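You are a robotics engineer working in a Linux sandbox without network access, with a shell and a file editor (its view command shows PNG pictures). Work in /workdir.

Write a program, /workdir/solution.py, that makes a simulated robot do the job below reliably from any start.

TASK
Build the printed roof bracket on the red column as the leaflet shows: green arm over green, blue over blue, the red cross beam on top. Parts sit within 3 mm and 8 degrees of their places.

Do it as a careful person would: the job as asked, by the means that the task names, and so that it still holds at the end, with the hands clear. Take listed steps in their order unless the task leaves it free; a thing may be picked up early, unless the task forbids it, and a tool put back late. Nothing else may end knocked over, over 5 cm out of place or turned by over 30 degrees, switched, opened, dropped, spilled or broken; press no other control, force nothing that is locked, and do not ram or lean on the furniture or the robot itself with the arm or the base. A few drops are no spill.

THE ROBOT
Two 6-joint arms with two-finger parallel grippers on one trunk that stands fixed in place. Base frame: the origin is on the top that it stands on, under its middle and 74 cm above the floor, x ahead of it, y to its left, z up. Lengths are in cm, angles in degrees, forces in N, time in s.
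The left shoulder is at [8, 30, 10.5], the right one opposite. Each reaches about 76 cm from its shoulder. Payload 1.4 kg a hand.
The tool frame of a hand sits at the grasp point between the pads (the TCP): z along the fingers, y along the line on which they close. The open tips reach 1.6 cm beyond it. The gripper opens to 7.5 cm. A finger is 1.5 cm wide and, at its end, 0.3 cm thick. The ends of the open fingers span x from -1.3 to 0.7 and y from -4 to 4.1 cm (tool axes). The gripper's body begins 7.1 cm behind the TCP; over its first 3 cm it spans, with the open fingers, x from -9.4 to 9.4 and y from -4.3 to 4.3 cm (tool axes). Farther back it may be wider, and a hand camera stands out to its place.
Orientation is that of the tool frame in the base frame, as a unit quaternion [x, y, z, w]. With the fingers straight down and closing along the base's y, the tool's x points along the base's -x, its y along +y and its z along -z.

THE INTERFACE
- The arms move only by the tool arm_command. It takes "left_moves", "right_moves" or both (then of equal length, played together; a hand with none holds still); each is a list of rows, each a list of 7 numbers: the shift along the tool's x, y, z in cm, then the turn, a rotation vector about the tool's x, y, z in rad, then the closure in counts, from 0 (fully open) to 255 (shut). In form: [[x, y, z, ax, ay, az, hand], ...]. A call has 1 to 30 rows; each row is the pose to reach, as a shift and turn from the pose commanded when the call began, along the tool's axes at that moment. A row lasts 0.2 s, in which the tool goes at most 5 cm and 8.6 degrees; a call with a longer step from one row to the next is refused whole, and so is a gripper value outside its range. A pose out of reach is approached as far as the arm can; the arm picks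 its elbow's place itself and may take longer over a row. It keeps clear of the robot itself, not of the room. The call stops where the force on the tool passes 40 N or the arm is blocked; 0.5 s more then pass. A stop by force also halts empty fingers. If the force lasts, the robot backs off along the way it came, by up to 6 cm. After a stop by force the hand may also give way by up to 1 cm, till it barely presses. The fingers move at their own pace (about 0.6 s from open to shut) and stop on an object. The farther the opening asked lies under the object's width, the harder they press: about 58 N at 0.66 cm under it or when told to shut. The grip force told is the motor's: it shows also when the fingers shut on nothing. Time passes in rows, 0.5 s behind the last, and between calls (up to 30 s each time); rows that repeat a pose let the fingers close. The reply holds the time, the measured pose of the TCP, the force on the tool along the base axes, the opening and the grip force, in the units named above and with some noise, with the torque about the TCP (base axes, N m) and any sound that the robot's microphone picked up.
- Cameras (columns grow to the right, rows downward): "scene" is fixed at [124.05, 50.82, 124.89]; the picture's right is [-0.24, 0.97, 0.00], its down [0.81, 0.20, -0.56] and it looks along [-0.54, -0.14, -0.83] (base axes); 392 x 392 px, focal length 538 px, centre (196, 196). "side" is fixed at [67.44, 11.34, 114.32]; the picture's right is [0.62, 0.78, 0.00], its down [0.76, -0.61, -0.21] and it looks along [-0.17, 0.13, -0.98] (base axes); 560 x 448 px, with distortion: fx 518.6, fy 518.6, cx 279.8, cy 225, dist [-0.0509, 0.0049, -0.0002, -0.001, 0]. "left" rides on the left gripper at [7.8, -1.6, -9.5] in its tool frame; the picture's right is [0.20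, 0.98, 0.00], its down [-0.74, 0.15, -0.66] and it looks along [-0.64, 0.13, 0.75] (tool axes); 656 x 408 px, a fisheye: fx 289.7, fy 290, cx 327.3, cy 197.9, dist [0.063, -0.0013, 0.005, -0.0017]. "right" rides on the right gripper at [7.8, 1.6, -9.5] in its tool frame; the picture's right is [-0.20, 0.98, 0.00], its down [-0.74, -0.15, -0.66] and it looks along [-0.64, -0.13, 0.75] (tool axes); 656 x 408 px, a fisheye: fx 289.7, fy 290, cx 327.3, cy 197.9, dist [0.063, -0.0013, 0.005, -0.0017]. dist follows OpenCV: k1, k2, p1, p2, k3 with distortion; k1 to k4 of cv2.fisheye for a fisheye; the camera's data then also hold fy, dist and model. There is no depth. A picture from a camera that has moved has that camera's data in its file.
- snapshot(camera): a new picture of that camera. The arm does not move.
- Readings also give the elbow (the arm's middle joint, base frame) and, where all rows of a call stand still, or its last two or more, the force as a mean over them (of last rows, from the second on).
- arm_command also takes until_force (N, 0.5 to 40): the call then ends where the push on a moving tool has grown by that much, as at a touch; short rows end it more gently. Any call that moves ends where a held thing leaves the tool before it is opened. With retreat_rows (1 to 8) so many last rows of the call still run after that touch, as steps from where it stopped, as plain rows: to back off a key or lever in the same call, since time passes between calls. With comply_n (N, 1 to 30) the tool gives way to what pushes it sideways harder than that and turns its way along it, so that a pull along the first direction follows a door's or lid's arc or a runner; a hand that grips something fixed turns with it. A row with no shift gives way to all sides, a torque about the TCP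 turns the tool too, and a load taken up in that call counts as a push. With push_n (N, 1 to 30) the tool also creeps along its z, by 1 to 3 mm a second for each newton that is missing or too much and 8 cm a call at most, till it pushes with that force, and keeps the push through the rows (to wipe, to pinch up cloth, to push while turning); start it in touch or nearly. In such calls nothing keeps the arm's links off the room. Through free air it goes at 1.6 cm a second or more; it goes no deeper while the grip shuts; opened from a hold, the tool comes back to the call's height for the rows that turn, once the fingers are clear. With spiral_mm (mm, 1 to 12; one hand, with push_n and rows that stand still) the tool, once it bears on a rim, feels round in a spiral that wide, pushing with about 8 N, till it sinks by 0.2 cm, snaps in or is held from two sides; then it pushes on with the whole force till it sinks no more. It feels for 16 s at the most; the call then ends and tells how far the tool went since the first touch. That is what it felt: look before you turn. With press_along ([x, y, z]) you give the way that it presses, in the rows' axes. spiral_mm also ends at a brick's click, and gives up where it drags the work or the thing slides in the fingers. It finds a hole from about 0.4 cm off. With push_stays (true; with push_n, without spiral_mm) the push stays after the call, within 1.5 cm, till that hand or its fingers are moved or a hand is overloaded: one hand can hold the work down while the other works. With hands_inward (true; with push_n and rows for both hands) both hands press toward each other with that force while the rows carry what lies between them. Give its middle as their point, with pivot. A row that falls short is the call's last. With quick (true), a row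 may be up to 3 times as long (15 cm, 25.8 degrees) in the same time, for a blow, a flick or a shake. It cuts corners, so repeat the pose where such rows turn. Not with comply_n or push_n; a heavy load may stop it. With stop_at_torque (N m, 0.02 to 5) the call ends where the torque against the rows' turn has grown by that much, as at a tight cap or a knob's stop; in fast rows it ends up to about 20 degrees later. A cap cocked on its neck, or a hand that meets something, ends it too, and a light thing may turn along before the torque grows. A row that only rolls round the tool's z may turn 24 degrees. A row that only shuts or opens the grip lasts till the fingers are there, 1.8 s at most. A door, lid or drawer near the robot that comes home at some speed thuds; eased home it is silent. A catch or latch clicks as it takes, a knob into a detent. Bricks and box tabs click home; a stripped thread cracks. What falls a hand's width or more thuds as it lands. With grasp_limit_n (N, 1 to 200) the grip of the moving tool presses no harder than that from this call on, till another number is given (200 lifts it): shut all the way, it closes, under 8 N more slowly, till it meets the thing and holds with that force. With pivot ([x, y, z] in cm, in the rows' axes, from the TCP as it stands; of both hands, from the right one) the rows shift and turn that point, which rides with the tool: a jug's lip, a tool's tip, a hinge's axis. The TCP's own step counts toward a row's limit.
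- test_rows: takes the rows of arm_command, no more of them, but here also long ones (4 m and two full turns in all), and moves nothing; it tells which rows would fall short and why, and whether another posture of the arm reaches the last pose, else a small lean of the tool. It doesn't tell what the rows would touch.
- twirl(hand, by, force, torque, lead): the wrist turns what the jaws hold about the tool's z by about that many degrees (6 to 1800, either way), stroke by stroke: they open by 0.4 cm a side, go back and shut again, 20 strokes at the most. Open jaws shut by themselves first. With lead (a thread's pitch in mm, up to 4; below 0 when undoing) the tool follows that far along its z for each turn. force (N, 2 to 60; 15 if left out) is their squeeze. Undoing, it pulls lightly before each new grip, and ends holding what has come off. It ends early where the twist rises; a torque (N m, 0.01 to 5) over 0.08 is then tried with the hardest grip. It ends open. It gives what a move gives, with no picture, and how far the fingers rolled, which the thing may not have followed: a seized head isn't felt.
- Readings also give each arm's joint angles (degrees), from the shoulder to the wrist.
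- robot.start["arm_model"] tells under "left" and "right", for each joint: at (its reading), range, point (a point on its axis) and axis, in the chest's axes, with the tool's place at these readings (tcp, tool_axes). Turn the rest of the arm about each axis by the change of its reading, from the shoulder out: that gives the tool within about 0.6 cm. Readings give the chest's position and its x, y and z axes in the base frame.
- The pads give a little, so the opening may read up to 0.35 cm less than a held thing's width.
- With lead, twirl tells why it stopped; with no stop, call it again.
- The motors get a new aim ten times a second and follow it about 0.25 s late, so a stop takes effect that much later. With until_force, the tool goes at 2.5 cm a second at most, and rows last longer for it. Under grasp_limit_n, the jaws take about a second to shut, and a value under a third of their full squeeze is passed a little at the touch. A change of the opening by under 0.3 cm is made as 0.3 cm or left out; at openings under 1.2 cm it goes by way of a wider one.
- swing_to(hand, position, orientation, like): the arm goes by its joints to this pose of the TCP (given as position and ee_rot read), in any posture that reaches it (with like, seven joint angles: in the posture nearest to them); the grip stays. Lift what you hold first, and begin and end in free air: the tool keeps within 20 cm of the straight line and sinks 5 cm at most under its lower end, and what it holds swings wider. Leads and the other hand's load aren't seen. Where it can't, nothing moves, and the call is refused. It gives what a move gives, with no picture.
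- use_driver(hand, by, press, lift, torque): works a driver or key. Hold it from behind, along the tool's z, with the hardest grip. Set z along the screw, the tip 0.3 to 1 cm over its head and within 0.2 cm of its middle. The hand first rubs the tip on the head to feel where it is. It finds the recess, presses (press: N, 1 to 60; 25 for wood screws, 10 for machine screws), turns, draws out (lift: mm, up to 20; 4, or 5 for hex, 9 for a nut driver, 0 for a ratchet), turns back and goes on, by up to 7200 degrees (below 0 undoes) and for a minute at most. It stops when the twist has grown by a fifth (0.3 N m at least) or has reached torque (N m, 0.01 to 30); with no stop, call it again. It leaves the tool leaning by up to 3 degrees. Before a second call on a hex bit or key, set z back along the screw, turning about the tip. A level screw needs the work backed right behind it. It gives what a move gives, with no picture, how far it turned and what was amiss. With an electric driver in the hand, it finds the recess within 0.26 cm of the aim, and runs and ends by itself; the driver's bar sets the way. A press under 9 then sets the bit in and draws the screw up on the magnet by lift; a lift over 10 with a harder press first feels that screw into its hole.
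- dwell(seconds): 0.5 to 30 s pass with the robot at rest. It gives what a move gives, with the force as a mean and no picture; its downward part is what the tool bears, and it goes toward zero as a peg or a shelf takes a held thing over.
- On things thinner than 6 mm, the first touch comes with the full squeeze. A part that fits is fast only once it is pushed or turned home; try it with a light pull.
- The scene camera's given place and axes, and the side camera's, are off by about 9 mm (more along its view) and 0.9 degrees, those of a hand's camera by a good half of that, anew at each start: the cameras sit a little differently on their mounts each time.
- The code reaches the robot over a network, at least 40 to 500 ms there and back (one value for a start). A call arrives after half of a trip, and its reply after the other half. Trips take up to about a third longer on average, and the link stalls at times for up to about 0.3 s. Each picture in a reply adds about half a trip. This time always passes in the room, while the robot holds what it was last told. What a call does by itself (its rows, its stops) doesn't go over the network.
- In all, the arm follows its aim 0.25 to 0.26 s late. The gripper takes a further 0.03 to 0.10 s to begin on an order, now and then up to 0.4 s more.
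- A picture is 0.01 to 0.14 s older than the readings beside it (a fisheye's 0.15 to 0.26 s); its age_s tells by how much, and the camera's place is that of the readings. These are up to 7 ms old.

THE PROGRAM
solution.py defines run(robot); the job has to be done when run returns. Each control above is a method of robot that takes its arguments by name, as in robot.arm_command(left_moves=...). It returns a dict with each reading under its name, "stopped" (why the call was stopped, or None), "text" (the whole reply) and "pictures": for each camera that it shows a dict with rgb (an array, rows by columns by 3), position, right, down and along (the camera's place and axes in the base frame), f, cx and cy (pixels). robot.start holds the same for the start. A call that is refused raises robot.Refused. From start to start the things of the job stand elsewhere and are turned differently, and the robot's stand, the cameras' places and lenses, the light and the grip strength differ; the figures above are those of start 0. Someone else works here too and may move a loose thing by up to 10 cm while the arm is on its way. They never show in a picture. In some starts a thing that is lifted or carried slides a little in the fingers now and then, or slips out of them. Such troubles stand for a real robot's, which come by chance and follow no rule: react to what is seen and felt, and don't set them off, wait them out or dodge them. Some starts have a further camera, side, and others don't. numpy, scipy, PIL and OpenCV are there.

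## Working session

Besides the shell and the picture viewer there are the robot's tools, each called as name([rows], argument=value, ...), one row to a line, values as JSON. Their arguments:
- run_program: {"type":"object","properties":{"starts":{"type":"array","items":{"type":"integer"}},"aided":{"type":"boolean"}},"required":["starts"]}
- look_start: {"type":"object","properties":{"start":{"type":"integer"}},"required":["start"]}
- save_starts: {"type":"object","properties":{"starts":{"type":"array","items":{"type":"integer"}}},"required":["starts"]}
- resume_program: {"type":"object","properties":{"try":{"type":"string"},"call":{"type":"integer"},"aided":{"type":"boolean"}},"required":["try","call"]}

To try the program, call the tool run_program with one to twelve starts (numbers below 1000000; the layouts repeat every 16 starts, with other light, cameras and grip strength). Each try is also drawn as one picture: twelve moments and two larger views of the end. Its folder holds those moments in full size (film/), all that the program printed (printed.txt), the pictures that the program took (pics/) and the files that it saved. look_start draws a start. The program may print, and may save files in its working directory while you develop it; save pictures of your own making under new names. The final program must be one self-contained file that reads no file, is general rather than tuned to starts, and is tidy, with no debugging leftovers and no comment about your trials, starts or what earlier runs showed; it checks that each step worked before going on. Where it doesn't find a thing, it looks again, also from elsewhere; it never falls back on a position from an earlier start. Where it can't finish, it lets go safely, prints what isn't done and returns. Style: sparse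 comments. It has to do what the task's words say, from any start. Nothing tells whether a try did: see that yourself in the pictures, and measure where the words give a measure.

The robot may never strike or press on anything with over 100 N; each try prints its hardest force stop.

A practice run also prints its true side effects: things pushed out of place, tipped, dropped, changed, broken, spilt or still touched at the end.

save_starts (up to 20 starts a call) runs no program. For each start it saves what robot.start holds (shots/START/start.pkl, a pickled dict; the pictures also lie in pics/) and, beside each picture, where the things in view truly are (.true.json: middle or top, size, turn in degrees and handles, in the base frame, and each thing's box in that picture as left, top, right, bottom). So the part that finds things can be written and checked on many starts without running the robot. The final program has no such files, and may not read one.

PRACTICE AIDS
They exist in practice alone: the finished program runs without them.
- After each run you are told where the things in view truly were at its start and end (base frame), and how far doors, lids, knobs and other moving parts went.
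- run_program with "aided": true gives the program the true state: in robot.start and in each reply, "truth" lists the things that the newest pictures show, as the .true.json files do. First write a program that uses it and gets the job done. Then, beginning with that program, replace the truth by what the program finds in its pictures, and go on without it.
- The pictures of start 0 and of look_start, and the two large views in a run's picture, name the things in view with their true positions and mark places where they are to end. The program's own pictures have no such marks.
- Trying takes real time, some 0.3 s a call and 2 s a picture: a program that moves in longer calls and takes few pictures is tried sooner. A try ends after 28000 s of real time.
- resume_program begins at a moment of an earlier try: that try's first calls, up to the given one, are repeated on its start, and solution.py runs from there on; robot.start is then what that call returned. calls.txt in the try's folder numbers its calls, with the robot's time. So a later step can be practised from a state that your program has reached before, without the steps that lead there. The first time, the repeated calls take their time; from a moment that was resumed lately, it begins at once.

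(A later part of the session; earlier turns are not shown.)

```bash
cd /workdir; cat s/d_room.py s/e_arm.py
```

```text
# ---------------------------------------------------------------- keeping clear

def balls(radius, xs, ys, zs):
    return np.pad(box(xs, ys, zs), ((0, 0), (0, 1)), constant_values=radius)


def finger_balls():
    rows = [balls(1.5, np.linspace(-8.2, -.3, 7), [1.3], [-5.6])]
    for z in (1.45, 1.1, .7, .25, -.3, -1, -1.8, -2.7, -3.6):
        front, back, inner, outer = (np.interp(-z, -FINGER_SECTIONS[:, 0], FINGER_SECTIONS[:, k]) for k in (1, 2, 3, 4))
        r = (outer - inner) / 2
        rows.append(balls(r, np.linspace(front - r, back + r, 4 if z > .5 else 6), [inner + r], [z]))
    return np.vstack(rows)


# The arm as balls (x, y, z, radius) in the frames of its links, and one finger.
LINK_BALLS = [np.vstack([balls(3.3, [0], [0], np.arange(8, 24, 1.5)), balls(4, [0], [0], [UPPER])]),
              balls(3.5, np.linspace(5, FORE, 10), [0], [FORE_RISE]),
              balls(3.6, [0, 3, 6], [0], [-WRIST, -3.5]),
              np.vstack([balls(1.8, np.linspace(-8, -.5, 5), np.linspace(-2.9, 2.9, 4), [-8.6]),
                         balls(3.3, [-4.4], [0], [-11.5, -14, -16.6]), balls(1.5, [1.5, 3.5], [0], [-10.3])])]
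CAMERA_BALLS = np.array([[8.4, 1.7, -10.3, 1.9], [5.8, 1.2, -10.3, 1.5]])
FINGER_BALLS = finger_balls()
FAR = 3.
TOWER = np.array([0, -5, 68, 86, 0, 0]) * DEG
Solid = namedtuple('Solid', 'shape T padding', defaults=[0.])
Load = namedtuple('Load', 'kind T')


def solids_of(kind, T, padding=0.):
    return [Solid(shape, T, padding) for shape in SHAPES[kind]]


class Room:
    """Tells how far the arm and its load stay from everything else, and finds ways through."""

    def __init__(self, scene, idle_hand, idle_q):
        self.scene, self.random = scene, np.random.default_rng(0)
        self.hand_balls = np.vstack([LINK_BALLS[3], CAMERA_BALLS * (1, np.sign(scene.mount[1, 3]), 1, 1)])
        idle = np.vstack([apply(T, b[:, :3]) for T, b in zip(links(idle_hand, idle_q), LINK_BALLS)]
                         + [FOOT[idle_hand], links(idle_hand, idle_q)[3][:3, 3]])
        foot = shift(*FOOT[scene.hand][:2])
        pieces = [(idle[:, None] + box((-6, 6), (-5, 5), (-4, 4))).reshape(-1, 3),
                  discs((4.6, 0), (4.6, 9), sides=8), discs((2.5, 9), (2.5, 90), sides=8),
                  apply(foot, box((-4.5, 4.5), (-10.5, 10.5), (0, 1.5))), apply(foot, discs((4.5, 0), (4.5, 7), sides=8))]
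        self.robot = [Solid(Shape(OTHER, [piece], step=9), np.eye(4)) for piece in pieces]
        self.stray_base = Shape(OTHER, [discs((19, 0), (19, 2.2), (12, 8.3), sides=12)], step=9)
        self.stray_part = Shape(OTHER, [discs((19, 0), (19, 2.5), sides=12)], step=9)

    def solids(self, without=()):
        scene = self.scene
        solids = self.robot + [s for p in scene.parts if p is not scene.held and p not in without
                               for s in solids_of(p.kind, p.T)]
        if scene.leaflet is not None:
            solids.append(Solid(LEAFLET, scene.leaflet))
        return solids + [Solid(self.stray_base if kind == 'base' else self.stray_part, shift(*scene.last_seen[kind][:2]))
                         for kind in scene.missing() if kind in scene.last_seen and (kind == 'base' or not scene.held)]

    def gaps(self, q, opening, solids, load=None):
        """For each posture the free distance, up to FAR, to each solid, to the arm itself and to the table."""
        frames = self.scene.links(q)
        half = np.broadcast_to(opening, len(q)) / 2
        groups = list(zip(frames, LINK_BALLS[:3] + [self.hand_balls]))
        groups += [(frames[3] @ shift(y=side * half), FINGER_BALLS * (1, side, 1, 1)) for side in (-1, 1)]
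        if load:
            shape = SHAPES[load.kind][0]
            groups.append((frames[3] @ load.T, np.pad(shape.points[::8], ((0, 0), (0, 1)), constant_values=.1)))
        free = np.full((len(q), len(solids) + 2), FAR)
        limits = np.array([(c.min(0), c.max(0)) for s in solids for c in [apply(s.T, s.shape.corners)]]).reshape(-1, 2, 3)
        for k, (frame, spheres) in enumerate(groups):
            P, r = apply(frame, spheres[:, :3]), spheres[:, 3]
            reach = r.max() + FAR
            near = ((P.min(1)[:, None] - reach < limits[:, 1]) & (P.max(1)[:, None] + reach > limits[:, 0])).all(2)
            for i in np.flatnonzero(near.any(0)):
                rows = np.flatnonzero(near[:, i])
                n, m = np.nonzero(norm(P[rows] - np.clip(P[rows], *limits[i]), axis=2) < r + FAR)
                shape, T, padding = solids[i]
                np.minimum.at(free[:, i], rows[n], shape.distance(apply(inv(T), P[rows[n], m])) - r[m] - padding)
            if k > 1:
                local = apply(inv(frames[0]), P)
                beside = norm(local - np.clip(local, 0, (0, 0, UPPER)), axis=2) - r - 4.5
                free[:, -2] = np.minimum(free[:, -2], beside.min(1))
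            free[:, -1] = np.minimum(free[:, -1], (P[..., 2] - r).min(1))
        return free

    def apart(self, a, b):
        """A rough measure of how far the hand travels between postures."""
        weights = np.array([25, 20, 15, 12, 12, 9])
        return distance(links(self.scene.hand, a)[3], links(self.scene.hand, b)[3]) + .5 * norm((a - b) * weights, axis=-1)

    def stations(self, start, goal, count):
        random, ends = self.random, self.scene.tool(np.array([start, goal]))
        above = shift(z=np.array([1.5, 3, 5, 8, 12]))[:, None] @ ends
        moves = random.normal(size=(count, 6)) * random.uniform(.2, 1, (count, 1)) * (6, 6, 6, .3, .3, .3)
        around_ends = [shift(*m[:2], abs(m[2])) @ ends[i % 2] @ exp(m * (0, 0, 0, 1, 1, 1)) for i, m in enumerate(moves)]
        q, slack = self.scene.joints_for(np.concatenate([above.reshape(-1, 4, 4), around_ends]))
        between = start + (goal - start) * np.clip(random.uniform(-.15, 1.15, (count, 1)), 0, 1)
        between += (TOWER - between) * (0, 1, 1, 1, 1, 0) * random.uniform(0, 1, (count, 1)) ** 1.5
        between += random.normal(size=(count, 6)) * random.uniform(0, 1, (count, 1)) * np.array([8, 8, 10, 14, 12, 12]) * DEG
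        between[:, 2] = np.maximum(between[:, 2], STRAIGHT + 10 * DEG)
        return np.vstack([q[slack > DEG], np.clip(between, LOWEST + DEG, HIGHEST - DEG)])

    def route(self, start, goal, opening, load=None):
        """Straight legs in joint space, each as postures with their free distances."""
        solids, ends, table = self.solids(), np.array([start, goal]), self.scene.table
        tight = self.gaps(ends, opening, solids, load)

        def inland(q):
            return table.lookup(table.room, (self.scene.tool(q) @ load.T)[:, :3, 3]) if load else np.full(len(q), 9.)

        def check(q):
            free = self.gaps(q, opening, solids, load)
            away = self.apart(q[:, None], ends)[..., None]
            needed = np.minimum(margin, (tight - .15 + margin / 15 * away).min(1))
            over_table = inland(q) >= np.minimum(5 * (margin - 1), (inland(ends) - 1 + away[..., 0] / 10).min(1))
            return (free >= needed).all(1) & over_table, free.min(1)

        for count, margin in ((30, 1.8), (70, 1.8), (100, 1.2), (150, .8)):
            nodes = self.stations(start, goal, count)
            nodes = np.vstack([ends, nodes[check(nodes)[0]]])
            cost, legs = self.apart(nodes[:, None], nodes) + 2, {}
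            for _ in range(4 * count):
                before = dijkstra(cost, indices=0, return_predecessors=True)[1]
                if before[1] < 0:
                    break
                way = [1]
                while way[0]:
                    way.insert(0, before[way[0]])
                for i, j in zip(way, way[1:]):
                    if (i, j) not in legs:
                        q = np.linspace(nodes[i], nodes[j], 3 + int(cost[i, j] / 1.5))
                        clear, free = check(q)
                        if not clear.all():
                            cost[i, j] = cost[j, i] = np.inf
                            break
                        legs[i, j] = q, free
                else:
                    return [legs[leg] for leg in zip(way, way[1:])]
        raise Setback('no free way')


# ---------------------------------------------------------------- grasps

PAD_MIDDLE = np.array([-.4, 0, .7])
PAD = np.array([[x, 0, z] for z in np.arange(1.5, -1, -.2) for x in np.arange(.4, max(-1.9, z - 2.2), -.2)])
WIDTH = {kind: 1.74 if kind == 'cross beam' else 2 * shapes[0].high[1] for kind, shapes in SHAPES.items()}
SPARE, LIFT = .8, 3.5


def span(kind, grasps):
    """How wide the part is between the fingers in each grasp."""
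    widths = np.array([.8, WIDTH[kind], 2.41] if 'arm' in kind else [WIDTH[kind]] * 3)
    return widths[np.abs(grasps[..., :3, 1]).argmax(-1)]


def grasp_table(kind, frames, middle=PAD_MIDDLE, least=.6):
    """Tool poses, in the part's frame, that close along the y of the frames, and how well each holds the part."""
    poses = (np.array(frames)[:, None] @ turn(Y, np.arange(0, 360, 7.5) * DEG) @ DOWN @ shift(*-middle)).reshape(-1, 4, 4)
    pads = apply(poses @ shift(y=span(kind, poses) / 2 - .05), PAD)
    touch = SHAPES[kind][0].distance(pads.reshape(-1, 3)).reshape(len(poses), -1) < 0
    area = touch.sum(1) * .04
    centre = (apply(poses, PAD) * touch[..., None]).sum(1) / touch.sum(1, keepdims=True).clip(1)
    merits = np.minimum(area, 2.6) / 1.3 - .15 * norm(centre[:, :2], axis=1) * (span(kind, poses) > 1)
    return poses[area > least], merits[area > least]


def usual_grasps(kind):
    half = int(SHAPES[kind][0].high[0])
    along = {'block': [0], 'cap': [-1.6, 0, 1.6]}.get(kind, np.arange(1 - half, half, 1 if half < 7 else 1.5))
    heights = {'block': (1.15, 1.4, 1.65), 'cap': (1.7, 2.1)}.get(kind, (1.25, 1.55, 1.85))
    return grasp_table(kind, [side @ shift(x, 0, z) for side in QUARTER[:1 + (kind == 'block')] for x in along for z in heights])


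def tumbled_grasps(kind):
    """Grasps of a part that lies otherwise than upright. An arm on its side can only be set upright by a peg."""
    if 'arm' not in kind:
        across, heights = ((-.7, -.35, 0, .35, .7), (.6, .9, 1.3)) if kind == 'block' else ((-1.6, 0, 1.6), (1.2, 1.7, 2.1))
        return grasp_table(kind, [side @ shift(x, 0, z) for side in QUARTER[:1 + (kind == 'block')] for x in across for z in heights])
    peg = SHAPES[kind][0].high[0] - PEG_INSET
    body = grasp_table(kind, [shift(x, y, 1.2) @ turn(X, angle) for x in (-2.8, 2.8)
                              for y, angle in ((-.4, np.pi / 2), (.4, np.pi / 2), (0, 0))])
    pegs = grasp_table(kind, [shift(x, y, z) @ QUARTER[1] for x in (-peg, peg) for y in (-.36, -.18, 0, .18, .36)
                              for z in (2.95, 3.02, 3.1)], np.array([0, 0, 1.6]), .15)
    return np.concatenate([body[0], pegs[0]]), np.r_[body[1], 12 * np.minimum(pegs[1] - .3, 0)]


GRASPS = {kind: usual_grasps(kind) for kind in SHAPES if kind != 'base'}
TUMBLED_GRASPS = {kind: GRASPS[kind] if kind == 'cross beam' else tumbled_grasps(kind) for kind in GRASPS}


def grasps_at(kind, T):
    return (GRASPS if T[2, 2] > .8 else TUMBLED_GRASPS)[kind]


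def twins(kind):
    return np.array(QUARTER[::4 // FOLDS[kind]])


def spare_for(skew):
    return SPARE + 1.8 * abs(skew)


def skewed(kind, grasps, angle):
    """Grasps of an upright part with one finger higher than the other. The closing fingers tip the part to suit."""
    frames = shift(z=1.5) @ turn(Z, np.arctan2(-grasps[:, 0, 1], grasps[:, 1, 1]))
    rise = (WIDTH[kind] + spare_for(angle)) / 2 * abs(np.sin(angle))
    return shift(z=rise) @ frames @ turn(X, angle) @ inv(frames) @ grasps


def rate(room, kind, T, grasps, solids, ease=0., spare=SPARE):
    """How well each grasp suits the part at this pose (-inf: not at all), and the turn of the part that suits best."""
    tools = T @ twins(kind)[:, None] @ grasps
    score = np.full(tools.shape[:2], -np.inf)
    index = np.argwhere(tools[..., 2, 2] < -.4)
    lifted = shift(z=np.linspace(0, LIFT, 4))[:, None] @ tools[tuple(index.T)]
    q, slack = room.scene.joints_for(lifted)
    slack = slack.min(0) / DEG
    alive, free = np.flatnonzero(slack > 2 - 10 * ease), np.full(len(index), FAR)
    widths = span(kind, grasps)[index[:, 1]]
    for postures in q:
        if len(alive):
            gaps = room.gaps(postures[alive], widths[alive] + spare, solids + solids_of(kind, T)) + ease
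            gaps[:, -3] += .25 * (widths[alive] < 1)
            free[alive] = np.minimum(free[alive], np.delete(gaps, (-3, -1), 1).min(1))
            alive = alive[(gaps.min(1) > .2) & (gaps[:, -3] > .3) & (gaps[:, -1] > .28)]
    lean = np.arcsin(-lifted[0, alive, 2, 0]) / (45 * DEG)
    score[tuple(index[alive].T)] = (np.minimum(free[alive], 1.2) + np.minimum(slack[alive] / 8, 1)
                                    - .6 * (lean - .1) ** 2 - 2.2)
    return score.max(0), twins(kind)[score.argmax(0)]


SHUT_TIPS = np.array([[x, side * np.interp(z, (-2, 0, 1.6), (1., .53, .2)), z] for side in (-1, 1)
                      for z in np.arange(1.6, -1.5, -.25) for x in np.linspace(.5, max(-3.5, z - 2.1), 9)])
PRESS = .8


def drags(room, part):
    """Tool poses in which the flat of the shut fingers bears on the part's top, where it does, and their merits."""
    scene, centre, shape = room.scene, part.centre(), part.shapes[0]
    out = centre - FOOT[scene.hand]
    frame = shift(*centre[:2], apply(part.T, shape.corners)[:, 2].max()) @ turn(Z, np.arctan2(out[1], out[0]))
    ahead, aside, swing, pitch, roll = np.array(list(itertools.product(
        np.arange(.8, 4.4, .5), np.arange(-1.5, 1.6, .5), (-24, -12, 0, 12, 24), range(38, 75, 4),
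        (-110, -100, -90, -80, -70, 70, 80, 90, 100, 110)))).T
    tools = (frame @ shift(ahead, aside) @ turn(Z, swing * DEG) @ turn(Y, -pitch * DEG) @ DOWN @ turn(Z, roll * DEG)
             @ shift(z=-1.6))
    slack = scene.joints_for(tools)[1]
    keep = room.random.permutation(np.flatnonzero(slack > 0))[:4000]
    tools, sky = tools[keep], apply(inv(part.T), centre[None] + (0, 0, 1000))[0]
    sight = apply(inv(part.T) @ tools, SHUT_TIPS) - sky
    drops = shape.cast(sky, unit(sight).reshape(-1, 3)).reshape(sight.shape[:2]) - norm(sight, axis=2)
    first, drop = drops.argmin(1), np.minimum(drops.min(1), 9)
    tools = shift(z=-drop) @ tools
    touch = (apply(tools, SHUT_TIPS[first, None])[:, 0] - centre) * (1, 1, 0)
    slack = scene.joints_for(shift(z=np.array([[-PRESS], [0], [2.5]])) @ tools)[1].min(0) / DEG
    on_flat = 1.6 - SHUT_TIPS[first, 2]
    # The part can't tip sideways if the flat is close above it on both sides of its middle.
    across, close = apply(inv(frame) @ tools, SHUT_TIPS)[..., 1], drops < drop[:, None] + .35
    cover = np.minimum(np.where(close, across, -3).max(1), np.where(close, -across, -3).max(1))
    merits = (.8 * np.minimum(on_flat, .8) + .4 * np.minimum(on_flat, 2) + 1.2 * np.minimum(cover, 1.3)
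              - .01 * np.abs(np.abs(roll[keep]) - 90) - .015 * pitch[keep] + .05 * np.minimum(slack, 10))
    usable = (drop < 9) & (norm(touch, axis=1) > .7) & (slack > 0)
    return tools[usable], touch[usable], merits[usable]
# ---------------------------------------------------------------- moving

class Arm:
    """Moves one arm so that its readings follow given postures."""

    def __init__(self, robot, hand):
        self.robot, self.hand, self.closure = robot, hand, 0
        self.read(robot.start)
        self.lose_track()

    def read(self, reply):
        self.reply, self.q, self.gap = reply, read_joints(reply, self.hand), reply[self.hand + '_finger_gap']

    def lose_track(self):
        self.aim, self.wanted, self.in_step = self.q, self.q, False

    def get_in_step(self):
        """Rows count from the commanded pose, which only an absolute move makes known again."""
        T = links(self.hand, self.aim)[3]
        try:
            self.read(self.robot.swing_to(hand=self.hand, position=T[:3, 3].tolist(),
                                          orientation=Rotation.from_matrix(T[:3, :3]).as_quat().tolist(),
                                          like=list(self.reply[self.hand + '_joint angles'])))
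            self.in_step = True
        except self.robot.Refused:
            pass

    def play(self, aims, **options):
        for first in range(0, len(aims), 30):
            chunk = np.array(aims[first:first + 30])
            rows = log(inv(links(self.hand, self.aim)[3]) @ links(self.hand, chunk)[3]).tolist()
            try:
                self.read(self.robot.arm_command(**{self.hand + '_moves': [r + [self.closure] for r in rows]}, **options))
            except self.robot.Refused as refusal:
                self.lose_track()
                raise Setback(str(refusal))
            self.aim = chunk[-1]
            short = [key for key in self.reply if 'out of reach' in key]
            if self.reply['stopped'] or short:
                self.lose_track()
                raise Setback(self.reply['stopped'] or short[0])

    def paced(self, postures, pace):
        """The path in rows of `pace` cm, shorter ones near its ends."""
        tools = links(self.hand, postures)[3]
        steps = log(inv(tools[:-1]) @ tools[1:])
        lengths = np.maximum(norm(steps[:, :3], axis=1), 27 * norm(steps[:, 3:], axis=1))
        rows = np.r_[0, np.cumsum(lengths / pace + 1e-9)]
        count = int(np.ceil(rows[-1])) + 2
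        speed = np.minimum(np.minimum(np.arange(count) + 1, count - np.arange(count)), 2.5)
        at = np.cumsum(speed) / speed.sum() * rows[-1]
        return np.stack([np.interp(at, rows, joint) for joint in postures.T], 1)

    def travel(self, legs):
        aims = np.vstack([self.paced(q, np.clip(1.1 * np.minimum(free[1:], free[:-1]), .7, 3.2)) for q, free in legs])
        aims += np.linspace(1, 0, len(aims))[:, None] * (self.aim - legs[0][0][0])
        self.wanted = legs[-1][0][-1]
        self.play(list(aims) + [aims[-1]])

    def glide(self, postures, pace, gain=0.):
        """Goes along, making up for `gain` times the error that the last move left."""
        offset = self.aim - self.wanted + gain * (self.wanted - self.q)
        aims = self.paced(postures, pace) + offset
        self.wanted = postures[-1]
        self.play(aims)

    def nudge(self, goal):
        self.wanted = goal
        self.play([self.aim + np.clip(.8 * (goal - self.q), -3 * DEG, 3 * DEG)] * 2)

    def shake(self, postures):
        self.play(postures + self.aim - self.wanted)

    def open(self, gap):
        self.closure = int(np.clip(255 * (1 - gap / 7.5), 0, 255))
        self.play([self.aim])

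    def shut(self):
        self.closure = 255
        self.play([self.aim], grasp_limit_n=40)

    def snapshot(self):
        return self.robot.snapshot(camera=self.hand)['pictures'][self.hand]
```

```bash
cd /workdir; cat s/f_hand.py
```

```text
# ---------------------------------------------------------------- looking, picking and putting

NEVER = -np.inf
SURVEY = [(0, 0), (-30, 0), (-55, -90), (-20, -90), (20, -90), (55, -90), (30, 0), (55, 90), (20, 90), (-20, 90), (-55, 90)]


def working_hand(robot):
    picture = robot.start['pictures']['scene']
    top = TopView(View(picture, white_balance(picture)), camera_pose(picture), [], (35, 0), 80)
    found = top.find(lambda p: min(norm(p[:2] - foot[:2]) for foot in FOOT.values()) < 82 and p[0] > -8)
    if not found:
        raise Stuck('no parts are to be seen')
    return 'left' if np.median([T[1, 3] for _, T in found]) > 0 else 'right'


def tower(swivel, roll):
    return TOWER + np.array([swivel, 0, 0, 0, 0, roll]) * DEG


class Handler:
    def __init__(self, robot):
        hand, start = working_hand(robot), robot.start
        idle = 'right' if hand == 'left' else 'left'
        self.arm = Arm(robot, hand)
        self.scene = Scene(hand, inv(read_pose(start, hand)) @ camera_pose(start['pictures'][hand]))
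        self.room = Room(self.scene, idle, read_joints(start, idle))
        self.gain, self.view, self.seen = None, None, {}

    def look(self, **options):
        picture = self.arm.snapshot()
        if self.gain is None:
            self.gain = white_balance(picture)
        self.view = View(picture, self.gain)
        self.seen = self.scene.observe(self.view, self.arm.q, self.arm.gap, **options)

    def shows(self, part, least=.45):
        fitting, count = self.seen.get(part, (0, 0))
        return fitting > least and count >= 15

    def tool(self):
        return self.scene.tool(self.arm.q)

    def width(self):
        """How wide the held part is between the fingers."""
        return span(self.scene.held.kind, inv(self.scene.held.T))

    def slipped(self):
        return self.arm.gap < self.width() - .55

    def go(self, q):
        arm, held = self.arm, self.scene.held
        if not arm.in_step:
            arm.get_in_step()
        arm.travel(self.room.route(arm.q, q, arm.gap, held and Load(held.kind, held.T)))

    def glide(self, T, pace=.8, gain=0.):
        """Takes the tool straight to the pose."""
        start = self.scene.tool(self.arm.wanted)
        twist = log(inv(start) @ T)
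        q, slack = self.scene.joints_for(np.array([start @ exp(twist * s) for s in np.linspace(0, 1, 9)]))
        if slack[1:].min() < -1.5 * DEG:
            raise Setback('out of reach')
        self.arm.glide(q, pace, gain)

    def rise(self, height):
        """Goes straight up, as far as the arm reaches."""
        arm = self.arm
        q, slack = self.scene.joints_for(shift(z=np.linspace(0, height, 13)[1:]) @ self.scene.tool(arm.wanted))
        count = np.cumprod(slack > -2 * DEG).sum()
        if count:
            arm.glide(np.vstack([arm.wanted, q[:count]]), .8)

    def home_in(self, T, frame, span, tolerance, tries=6):
        """Corrects the tool until what lies within `span` of the frame is where it should be."""
        for attempt in range(tries + 1):
            error = log(self.tool() @ inv(T))[3:], (self.tool() @ inv(T) @ frame - frame)[:3, 3]
            aside = norm(error[1][:2]) + span * abs(error[0][2])
            if attempt == tries or (aside < tolerance and abs(error[1][2]) + span * norm(error[0][:2]) < 4 * tolerance):
                return aside
            self.arm.nudge(self.scene.joints_for(T)[0])

    def headroom(self, T, opening, part, load=None):
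        """How high the tool can rise straight from this pose."""
        lifts = np.arange(LIFT, 6.6, .5)
        q, slack = self.scene.joints_for(shift(z=lifts) @ T)
        free = self.room.gaps(q, opening, self.room.solids([part]), load).min(1)
        clear = np.cumprod((slack > 1.5 * DEG) & (free > min(free[0], 1.5) - .05))
        return lifts[max(0, clear.sum() - 1)]

    def sights(self, kind, tools, grasps, points):
        """The share of the points that the camera sees past the fingers and the part, in each grasp."""
        mount = self.scene.mount
        P = apply(inv(tools @ mount), points)
        hand = [Body(shape, inv(mount) @ shift(y=side * WIDTH[kind] / 2), None) for side, shape in FINGERS.items()]
        free = [trace(hand + [Body(PALM, inv(mount), None), Body(SHAPES[kind][0], inv(grasp @ mount), None)], rays)[1] < 0
                for grasp, rays in zip(grasps, unit(P))]
        return (free & (self.view.sample(self.view.valid, P) > 0)).mean(1)

    def survey(self):
        arm, scene, views = self.arm, self.scene, []
        first = arm.q, arm.gap

        def swing(q):
            arm.travel([(np.linspace(arm.q, q, 40), np.full(40, FAR))])

        swing(tower(arm.q[0] / DEG, 0))
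        arm.get_in_step()
        for i, posture in enumerate(SURVEY):
            arm.closure = 190 if i == 1 else 0
            swing(tower(*posture))
            self.look(fingers=i < 3)
            views.append((self.view, arm.q))
        scene.observe(View(arm.robot.start['pictures'][arm.hand], self.gain), *first)
        scene.table = Map(scene, views)
        leaflet, score = scene.table.find_leaflet()
        if score > 35:
            scene.leaflet = leaflet @ shift(y=-.4)

    def viewpoints(self, target, distances):
        """Postures, well clear of everything, from which the hand's camera looks at the target."""
        random, scene = self.room.random, self.scene
        angles = random.uniform((-180, -10, -15), (180, 50, 15), (400, 3)) * DEG
        tools = turn(Z, angles[:, 0]) @ turn(Y, -angles[:, 1]) @ turn(X, angles[:, 2]) @ DOWN
        cameras = tools @ scene.mount
        eyes = target - cameras[:, :3, 2] * random.uniform(*distances, (400, 1))
        q, slack = scene.joints_for(shift(*(eyes - cameras[:, :3, 3]).T) @ tools)
        q = q[(slack > 3 * DEG) & (cameras[:, 2, 2] < -.35)]
        held = scene.held
        return q[self.room.gaps(q, 7.5, self.room.solids(), held and Load(held.kind, held.T)).min(1) > FAR - .3]

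    def inspect(self, target, count, distances=(22, 30), done=lambda: False):
        """Looks at a point from sides that differ as much as they can."""
        postures, used = self.viewpoints(target, distances), [self.arm.q]
        for _ in range(count if len(postures) else 0):
            eyes = self.scene.camera(postures)
            novelty = distance(eyes[:, None], self.scene.camera(np.array(used))).min(1)
            used.append(postures[(np.minimum(novelty, 22) - .08 * self.room.apart(postures, self.arm.q)).argmax()])
            self.go(used[-1])
            if self.arm.gap < 5 and not self.scene.held:
                self.arm.open(7.5)
            self.look()
            if done():
                return

    def silhouette(self, kind):
        scene, arm = self.scene, self.arm
        return Silhouette(self.view, scene.camera(arm.q), scene.bodies(arm.q, arm.gap), SHAPES[kind][-1].colour)

    def examine(self, kind, point):
        """Looks at a patch of the part's colour from several sides, to make out how it lies."""
        scene, looks, silhouettes = self.scene, [], []

        def note():
            looks.append((self.view, self.arm.q, self.arm.gap))
            silhouettes.append(self.silhouette(kind))

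        self.inspect(point, 4, (18, 29), note)
        return kind not in scene.missing() or scene.adopt(kind, likely_poses(kind, silhouettes, point, self.room.random), looks)

    def expect(self, part, T):
        """Checks that a part that may have tumbled lies as it should."""
        scene = self.scene
        scene.dropped.add(part.kind)
        scene.reset(part, *lying(T))
        part.lead = 0
        self.look()
        if part in scene.parts and not self.shows(part, .7):
            scene.forget(part)

    def hover_over(self, part, T, opening):
        """Goes to above the tool pose and makes sure that the part still lies there."""
        planned, lift = part.T, self.headroom(T, opening, part)
        if self.arm.gap > opening + .5:
            self.arm.open(opening)
        self.go(self.scene.joints_for(shift(z=lift) @ T)[0])
        self.arm.open(opening)
        self.look(fingers=True)
        self.confirm(part, planned)
        return lift

    def confirm(self, part, planned):
        if not self.shows(part, .35):
            raise Lost(part)
        moved = log(inv(planned) @ part.T)
        if norm(moved[:3]) > 1.5 or norm(moved[3:]) > 12 * DEG:
            raise Setback(f'the {part.kind} lies otherwise than thought')

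    def pick(self, part, grasp, least=SPARE):
        arm, scene, room, kind = self.arm, self.scene, self.room, part.kind
        width = span(kind, grasp)

        def tool(lift):
            return shift(z=lift) @ part.T @ shift(z=np.minimum(lift, .3) * (width < 1)) @ grasp

        q = scene.joints_for(tool(np.array([0, 1.2, 2.4])))[0]
        spare = next((s for s in (1.8, 1.5, 1.2) if s > least and width + s <= 7.5
                      and room.gaps(q, width + s, room.solids([part]))[:, :-1].min() > s / 2.5), least)
        lift = self.hover_over(part, tool(0), width + spare)
        if rate(room, kind, part.T, grasp[None], room.solids([part]), .12, least)[0][0] == NEVER:
            raise Setback(f'no room for the fingers at the {kind}')
        self.glide(tool(3))
        self.home_in(tool(3), tool(3), 2, .1, 3)
        self.glide(tool(1.5), .5)
        self.glide(tool(.4), .5, gain=1)
        planned = part.T
        self.look(search=False)
        self.confirm(part, planned)
        self.glide(tool(0), .5, gain=1)
        self.home_in(tool(0), tool(0), 2, .06, 3)
        if distance(self.tool(), tool(0)) > .45:
            raise Setback(f'the fingers did not get round the {kind}')
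        q = arm.q
        arm.shut()
        if abs(arm.gap - width + .1) > .35:
            arm.open(width + spare)
            raise Lost(part)
        scene.take(part, q)
        self.rise(lift)

    def drag(self, part, contact, pull):
        """Draws the part nearer under the shut fingers. They come down on the move, or they would tip it back."""
        grasp = inv(part.T) @ contact
        self.hover_over(part, contact, .3)
        self.arm.shut()
        contact = part.T @ grasp
        self.glide(shift(z=1.6) @ contact)
        self.glide(shift(z=.8) @ contact, .4, gain=1)
        planned = part.T
        self.look(search=False)
        self.confirm(part, planned)
        contact = part.T @ grasp
        self.home_in(shift(z=.35) @ contact, contact, 0, .07, 5)
        self.glide(shift(*unit(pull[:2]), -PRESS) @ contact, .4)
        self.glide(shift(*pull[:2], -PRESS) @ contact, .5)
        self.rise(PRESS + 5)
        self.expect(part, shift(*(pull - .5 * unit(pull))) @ part.T)

    def watch_load(self):
        """Looks, and takes note if the part has slid in the fingers."""
        part = self.scene.held
        if self.slipped():
            raise Setback('the fingers are empty')
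        self.scene.loosen(part, (.04, .01, .04), (.2, .5, .2))
        self.look(search=False)
        return self.shows(part)

    def tipped(self):
        """How far the end of any built arm has risen, as it does when something bears on its other end."""
        scene = self.scene
        arms = [p for p in scene.parts if p.place is not None and 'arm' in p.kind]
        if not arms:
            return 0.
        free = {p: (p.T, spread(p.T, (.15, .15, .3), (4, 4, 1))) for p in scene.parts if p.place}
        fit = scene.fit(View(self.arm.snapshot(), self.gain), self.arm.q, self.arm.gap, free, {'finger'})
        rises = [1. if share(fit, p) < .35 else (apply(fit.poses[p], ends) - apply(p.T, ends))[:, 2].max()
                 for p in arms for ends in [box(np.array([-1, 1]) * p.shapes[0].high[0], [0], [1.2])]
                 if fit.expected.get(p, 0) >= 30 and self.seen[p][0] > .7]
        return max(rises, default=0.)

    def wiggle(self, frame):
        """Eases off, and comes down again in small circles."""
        wanted, angles = self.scene.tool(self.arm.wanted), np.arange(1, 31) * np.pi / 4
        size = np.interp(angles, (0, 6, 16, angles[-1]), (.1, .22, .2, 0))
        eased = (self.tool() - wanted)[2, 3] * np.interp(angles, (0, 5, 17), (1, .8, 0))
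        moves = (shift(z=eased) @ frame @ shift(size * np.cos(angles), size * np.sin(angles))
                 @ turn(Z, 5 * DEG * size * np.sin(angles / 1.5)))
        self.arm.shake(self.scene.joints_for(moves @ inv(frame) @ wanted)[0])

    def lower(self, T, watch):
        """Lowers the held part to the tool pose, wiggling it in where it catches."""
        def caught():
            return self.tool()[2, 3] - T[2, 3] > .25 or (watch and self.tipped() > .45)

        self.glide(T, .3)
        if .1 < self.tool()[2, 3] - T[2, 3] < .4:
            self.glide(shift(z=T[2, 3] - self.tool()[2, 3]) @ T, .3)
        if caught():
            self.wiggle(T @ self.scene.held.T)
            if caught():
                raise Jammed(f'the {self.scene.held.kind} does not go in')

    def put(self, goal, depth=0.):
        """Sets the held part down at goal(), into which it sinks by `depth`."""
        arm, scene, part = self.arm, self.scene, self.scene.held
        kind, planned, width = part.kind, goal(), self.width()

        def tool(lift):
            return shift(z=lift) @ goal() @ twin @ inv(part.T)

        def check():
            if not self.watch_load() and depth:
                raise Awkward(part)
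            if distance(goal(), planned) > 1.2:
                raise Setback('the base stands otherwise than thought')
            bracket = [p for p in scene.parts if p.kind == 'base' or p.place is not None]
            if depth and not any(map(self.shows, bracket)):
                raise Lost(bracket[0]) if len(bracket) == 1 and self.seen[bracket[0]][1] > 30 else Awkward(part)
            q, slack = scene.joints_for(tool(np.array([0, depth + .4])))
            if slack.min() < 0 or self.room.gaps(q, width + SPARE, self.room.solids()).min() < 0:
                raise Awkward(part)

        score, (twin,) = rate(self.room, kind, planned, inv(part.T)[None], self.room.solids(), ease=.15)
        if score[0] == NEVER:
            raise Awkward(part)
        lift = self.headroom(tool(0), width + SPARE, part, Load(kind, part.T))
        self.go(scene.joints_for(tool(lift))[0])
        check()
        self.glide(tool(min(lift, depth + 1.3)))
        self.glide(tool(depth + .8), .4, gain=1)
        self.glide(tool(depth + .4), .4, gain=1)
        if depth:
            check()
            self.home_in(tool(depth + .3), shift(z=depth + .3) @ goal(), max(4, .7 * part.shapes[0].high[0]), .04, 8)
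            if depth > 2:
                self.lower(tool(depth - .7), False)
            self.lower(tool(min(depth, .9) - .38), True)
            self.lower(tool(.08), False)
        else:
            self.glide(tool(0), .4, gain=1)
        arm.open(width + 1.2)
        T, scene.held = self.tool() @ part.T, None
        scene.reset(part, shift(z=goal()[2, 3] - T[2, 3]) @ T, spread(T, (.2, .2, .2), (2, 2, 2)))
        return lift

    def back_off(self):
        """Rises straight out of any narrow place."""
        arm, held = self.arm, self.scene.held
        if self.room.gaps(arm.q[None], arm.gap, self.room.solids(), held and Load(held.kind, held.T)).min() < 1:
            arm.wanted = arm.aim
            self.rise(4)
```

```bash
cd /workdir; cat s/a_geometry.py | sed -n 1,309p
```

```text
"""Builds the printed roof bracket on the column with one arm and its hand camera.

Lengths are in cm, angles in radians, poses are 4 x 4 matrices. The table top is z = 0.
"""
import itertools
from collections import Counter, namedtuple

import cv2
import numpy as np
from scipy.sparse.csgraph import dijkstra
from scipy.spatial import ConvexHull
from scipy.spatial.transform import Rotation

DEG = np.pi / 180
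X, Y, Z = 0, 1, 2
norm = np.linalg.norm


class Setback(Exception):
    """A step didn't work out and has to be planned anew."""


class Lost(Setback):
    """A part doesn't show where it was."""

    def __init__(self, part):
        super().__init__(f'the {part.kind} does not show where it was')
        self.part = part


class Jammed(Setback):
    """A part doesn't sink into its place."""


class Awkward(Setback):
    def __init__(self, part):
        super().__init__(f'the {part.kind} cannot be put there as it is held')


class Stuck(Exception):
    """The job can't be finished."""


# ---------------------------------------------------------------- poses

def shift(x=0., y=0., z=0.):
    T = np.tile(np.eye(4), np.broadcast(x, y, z).shape + (1, 1))
    T[..., 0, 3], T[..., 1, 3], T[..., 2, 3] = x, y, z
    return T


def turn(axis, angle):
    T = np.tile(np.eye(4), np.shape(angle) + (1, 1))
    i, j = (axis + 1) % 3, (axis + 2) % 3
    T[..., i, i] = T[..., j, j] = np.cos(angle)
    T[..., j, i] = np.sin(angle)
    T[..., i, j] = -T[..., j, i]
    return T


def pose(rotation, position):
    T = shift(*position)
    T[..., :3, :3] = rotation
    return T


def inv(T):
    return np.linalg.inv(T)


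def exp(twist):
    return pose(Rotation.from_rotvec(twist[..., 3:]).as_matrix(), twist[..., :3].T)


def log(T):
    return np.concatenate([T[..., :3, 3], Rotation.from_matrix(T[..., :3, :3]).as_rotvec()], -1)


def adjoint(T):
    R = T[:3, :3]
    return np.block([[R, np.cross(T[:3, 3], R.T).T], [np.zeros((3, 3)), R]])


def apply(T, points):
    return points @ np.swapaxes(T[..., :3, :3], -1, -2) + T[..., None, :3, 3]


def unit(v):
    return v / (norm(v, axis=-1, keepdims=True) + 1e-12)


def heading(T):
    return np.arctan2(T[1, 0], T[0, 0])


def distance(A, B):
    return norm(A[..., :3, 3] - B[..., :3, 3], axis=-1)


# ---------------------------------------------------------------- the arm

FOOT = {'left': np.array([6., 30., 10.5]), 'right': np.array([6., -30., 10.5])}
UPPER, FORE, FORE_RISE, WRIST = 26.403, 24.497, 6.002, 7.401
STRAIGHT = np.arctan2(FORE_RISE, FORE)
DOWN = turn(Y, np.pi)
FLANGE = shift(-4.4, 0, -16.63) @ DOWN
LOWEST = np.array([-148, -88, 2, -88, -88, -118]) * DEG
HIGHEST = np.array([148, 118, 175, 88, 88, 118]) * DEG


def links(hand, q):
    upper = shift(*FOOT[hand]) @ turn(Z, q[..., 0]) @ shift(2) @ turn(Y, q[..., 1])
    fore = upper @ shift(z=UPPER) @ turn(Y, q[..., 2] - np.pi / 2)
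    wrist = fore @ shift(FORE, 0, FORE_RISE) @ turn(Y, q[..., 3] - np.pi / 2)
    tool = wrist @ shift(z=-WRIST) @ turn(X, q[..., 4]) @ turn(Z, q[..., 5]) @ FLANGE
    return upper, fore, wrist, tool


def joints_for(hand, T):
    """Joint angles for tool poses, and how far (cm) each lies beyond the stretched arm."""
    T = T @ inv(FLANGE)
    w = T[..., :3, 3] - FOOT[hand]
    swivel = np.arctan2(w[..., 1], w[..., 0])
    M = turn(Z, -swivel) @ T
    pitch = np.arctan2(M[..., 0, 2], M[..., 2, 2])
    r = np.hypot(w[..., 0], w[..., 1]) - 2 + WRIST * np.sin(pitch)
    z = w[..., 2] + WRIST * np.cos(pitch)
    fore = np.hypot(FORE, FORE_RISE)
    bend = np.arccos(np.clip((r * r + z * z - UPPER ** 2 - fore ** 2) / (2 * UPPER * fore), -1, 1))
    shoulder = np.arctan2(r, z) - np.arctan2(fore * np.sin(bend), UPPER + fore * np.cos(bend))
    elbow = bend + STRAIGHT
    q = [swivel, shoulder, elbow, pitch + np.pi - shoulder - elbow,
         -np.arcsin(np.clip(M[..., 1, 2], -1, 1)), np.arctan2(M[..., 1, 0], M[..., 1, 1])]
    return np.stack(q, -1), np.hypot(r, z) - UPPER - fore


def gravity_load(hand, q):
    """The weight's torque on joints 2 to 6, each in parts of its usual size."""
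    upper, fore, wrist, tool = links(hand, q)
    grip = tool @ shift(-4.4, 0, -9)
    roll = wrist @ shift(z=-WRIST)
    masses = [(1.4, upper @ shift(z=UPPER / 2)), (1., fore @ shift(FORE / 2, 0, 3)), (.47, wrist), (.4, roll),
              (.5, grip), (.1, tool @ shift(6, 0, -9))]
    axes = [(upper, Y, 0, 50), (fore, Y, 1, 50), (wrist, Y, 3, 10), (roll, X, 4, 5), (grip, Z, 5, 2)]
    return np.stack([sum(m * np.cross(A[..., :3, k], T[..., :3, 3] - A[..., :3, 3])[..., 2] for m, T in masses[first:])
                     / usual for A, k, first, usual in axes], -1)


def read_pose(reply, hand):
    return pose(Rotation.from_quat(reply[hand + '_ee_rot']).as_matrix(), reply[hand + '_position'])


def read_joints(reply, hand):
    """The joint readings, made finer with the reading of the tool's place."""
    a, side = np.array(reply[hand + '_joint angles'], float), 1 if hand == 'right' else -1
    q = np.array([side * a[0], a[1], a[3], a[4], -side * (a[5] - 90), -side * a[6]]) * DEG
    p = links(hand, q + np.vstack([np.zeros(6), 1e-5 * np.eye(6)]))[3][:, :3, 3]
    J = (p[1:] - p[0]).T / 1e-5
    return q + J.T @ np.linalg.solve(J @ J.T + 200 * np.eye(3), np.array(reply[hand + '_position']) - p[0])


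# ---------------------------------------------------------------- shapes

OTHER, RED, ORANGE, YELLOW, GREEN, BLUE, GREY, DARK, WOOD = range(9)


class Shape:
    """A union of convex pieces, with samples along its edges."""

    def __init__(self, colour, pieces, step=.12):
        self.colour, self.pieces, self.step = colour, pieces, step
        planes, samples = [], []
        for v in pieces:
            hull = ConvexHull(v)
            eq = hull.equations
            planes.append(eq[np.unique(eq.round(4) + 0., axis=0, return_index=True)[1]])
            for f, k in np.ndindex(*hull.neighbors.shape):
                g = hull.neighbors[f, k]
                if g > f and eq[f, :3] @ eq[g, :3] < .9999:
                    a, b = v[np.delete(hull.simplices[f], k)]
                    n = max(1, int(norm(b - a) / step))
                    along = a + (np.arange(n)[:, None] + .5) / n * (b - a)
                    samples.append(np.c_[along, np.tile(np.r_[unit(b - a), eq[f, :3], eq[g, :3]], (n, 1))])
        self.planes = np.vstack(planes)
        self.first = np.cumsum([0] + [len(p) for p in planes])[:-1]
        self.corners = np.vstack(pieces)
        self.bounds = np.array([[v.min(0) for v in pieces], [v.max(0) for v in pieces]])
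        s = np.vstack(samples)
        across = .02 * unit(s[:, 6:9] - s[:, 9:])
        s = s[(self.distance(s[:, :3] + across) > 1e-4) & (self.distance(s[:, :3] - across) > 1e-4)]
        self.points, self.tangents, self.faces1, self.faces2 = np.split(s, 4, axis=1)
        self.low, self.high = self.corners.min(0), self.corners.max(0)
        self.centre = (self.low + self.high) / 2
        self.radius = norm(self.corners - self.centre, axis=1).max()

    def distance(self, points):
        """A lower bound of each point's distance, negative inside."""
        planes = np.maximum.reduceat(points @ self.planes[:, :3].T + self.planes[:, 3], self.first, axis=1)
        boxes = norm(points[:, None] - np.clip(points[:, None], *self.bounds), axis=2)
        return np.where(planes > 0, np.maximum(planes, boxes), planes).min(1)

    def cast(self, origin, rays):
        depth = np.full(len(rays), np.inf)
        w = self.centre - origin
        near = np.flatnonzero(w @ w - (rays @ w) ** 2 < self.radius ** 2)
        if len(near):
            slope = rays[near] @ self.planes[:, :3].T
            slope[np.abs(slope) < 1e-9] = 1e-9
            t = -(self.planes[:, :3] @ origin + self.planes[:, 3]) / slope
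            enter = np.maximum.reduceat(np.where(slope < 0, t, -np.inf), self.first, axis=1)
            leave = np.minimum.reduceat(np.where(slope > 0, t, np.inf), self.first, axis=1)
            depth[near] = np.where((enter < leave) & (enter > 0), enter, np.inf).min(1)
        return depth


def box(xs, ys, zs):
    return np.array(list(itertools.product(xs, ys, zs)), float)


def tiers(*levels, x=0.):
    return np.vstack([box((x - half, x + half), (-half, half), [z]) for half, z in levels])


def discs(*levels, sides=32):
    angles = np.arange(sides) * 2 * np.pi / sides
    return np.vstack([np.c_[r * np.cos(angles), r * np.sin(angles), np.full(sides, z)] for r, z in levels])


def bar(profile, half):
    return np.array([[x, y, z] for x, z in profile for y in (-half, half)], float)


def around(piece, quarters):
    return [apply(turn(Z, k * np.pi / 2), piece) for k in quarters]


PEG_INSET = 1.4


def arm_shape(colour, half):
    end = [(half - 1.85, 0), (half - .48, .52), (half, 1.29), (half, 2.41)]
    if colour == GREEN:
        notch, middle = [(.95, 0), (.95, 2.26), (1.1, 2.41)], (0, 1.2)
    else:
        notch, middle = [(1.1, 0), (.95, .15), (.95, 2.41)], (1.2, 2.41)
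    peg = tiers((.4, 2.41), (.4, 3.), (.3, 3.1), x=half - PEG_INSET)
    return Shape(colour, around(bar(notch + end, .9), (0, 2)) + around(peg, (0, 2))
                 + [box((-.95, .95), (-.9, .9), middle)])


CAP_EAR = np.vstack([box((.94, 2.8), (.94, 2.8), (1.8, 2.8)), box((1.14, 2.8), (1.14, 2.8), [3.])])
BLOCK_WALL = bar([(.94, 1.21), (1.5, 1.21), (1.5, 2.1), (1.1, 2.1), (.94, 1.94)], 1.5)
SHAPES = {
    'base': [Shape(GREY, [tiers((7, 0), (7, 2.), (6.8, 2.2)), discs((2.9, 2.2), (2.4, 2.7), sides=16)]),
             Shape(RED, [discs((2.19, 2.7), (2.19, 7.2)), tiers((.8, 7.2), (.8, 8.13), (.68, 8.25))])],
    'cap': [Shape(ORANGE, [tiers((2.1, 0), (2.8, 1.22), (2.8, 1.8))] + around(CAP_EAR, range(4)))],
    'block': [Shape(YELLOW, [tiers((1.03, 0), (1.5, .83), (1.5, 1.21))] + around(BLOCK_WALL, (1, 3)))],
    'short green arm': [arm_shape(GREEN, 6.2)],
    'short blue arm': [arm_shape(BLUE, 6.2)],
    'long green arm': [arm_shape(GREEN, 10.2)],
    'long blue arm': [arm_shape(BLUE, 10.2)],
    'cross beam': [Shape(RED, around(box((-10.8, 10.8), (-.87, .87), (0, 2)), (0, 1)))],
}
COUNT = {kind: 8 if kind == 'block' else 1 for kind in SHAPES}
FOLDS = {kind: 4 if kind in ('base', 'cap', 'cross beam') else 2 for kind in SHAPES}

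# The leaflet's steps: what goes where on the base, how deep it sinks in, and on which earlier places it rests.
Place = namedtuple('Place', 'kind pose depth supports')
QUARTER = [turn(Z, k * np.pi / 2) for k in range(4)]
PLACES = ([Place('cap', shift(z=7.2), 1.05, ()),
           Place('short green arm', shift(z=9.), 1.2, (0,)),
           Place('short blue arm', QUARTER[1] @ shift(z=9.), 2.4, (0, 1))]
          + [Place('block', QUARTER[k] @ shift(4.8, 0, 11.4), .7, (1 + k % 2,)) for k in range(4)]
          + [Place('long green arm', shift(z=12.6), .9, (3, 4, 5, 6)),
             Place('long blue arm', QUARTER[1] @ shift(z=12.6), 2.4, (4, 6, 7))]
          + [Place('block', QUARTER[k] @ shift(8.8, 0, 15.), .7, (7 + k % 2,)) for k in range(4)]
          + [Place('cross beam', shift(z=16.2), .9, (9, 10, 11, 12))])

# The leaflet leans back from its lower edge, which runs along its x.
LEAFLET_LEAN = turn(X, -27 * DEG)
LEAFLET = Shape(GREY, [apply(LEAFLET_LEAN, box((-21, 21), (0, .3), (0, 30.2))), box((-21, 21), (0, 19.3), (0, .5)),
                       np.vstack([box((-16, 16), (0, 19.3), [0]), box((-16, 16), [13.5], [26.5])])], step=2)

# A finger by its sections in the tool frame: z, front x, back x, inner y, outer y in front, outer y behind.
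FINGER_SECTIONS = np.array([[1.6, .54, -.5, -.08, .19, .19], [1.45, .52, -.76, -.07, .28, .28],
                            [0, .43, -2.31, .01, .55, .5], [-2, .52, -4.05, .12, 1.08, .9],
                            [-4.3, .5, -6.13, .25, 2.1, 1.6]])


def finger_shape(side):
    rings = [np.array([[front, side * inner, z], [back, side * inner, z], [front, side * a, z], [back, side * b, z]])
             for z, front, back, inner, a, b in FINGER_SECTIONS]
    return Shape(DARK, [np.vstack(pair) for pair in zip(rings, rings[1:])])


FINGERS = {side: finger_shape(side) for side in (-1, 1)}
PALM = Shape(OTHER, [box((-9.8, 1.2), (-6.8, 6.8), (-8, -3.7))], step=2)


def tilts(kind, angles):
    """Poses of a part on the table, tilted by each of the angles (in degrees) in each way that differs."""
    shape = SHAPES[kind][0]
    poses = [turn(axis, angle * DEG) @ shift(*-shape.centre) for angle in angles for axis in (X, Y)
             if (axis == X or (kind == 'block' and angle % 180)) and (kind != 'cross beam' or angle < 20)]
    return [shift(z=-apply(T, shape.corners)[:, 2].min()) @ T for T in poses]


def levelled(T):
    return shift(*T[:2, 3]) @ turn(Z, heading(T))
```

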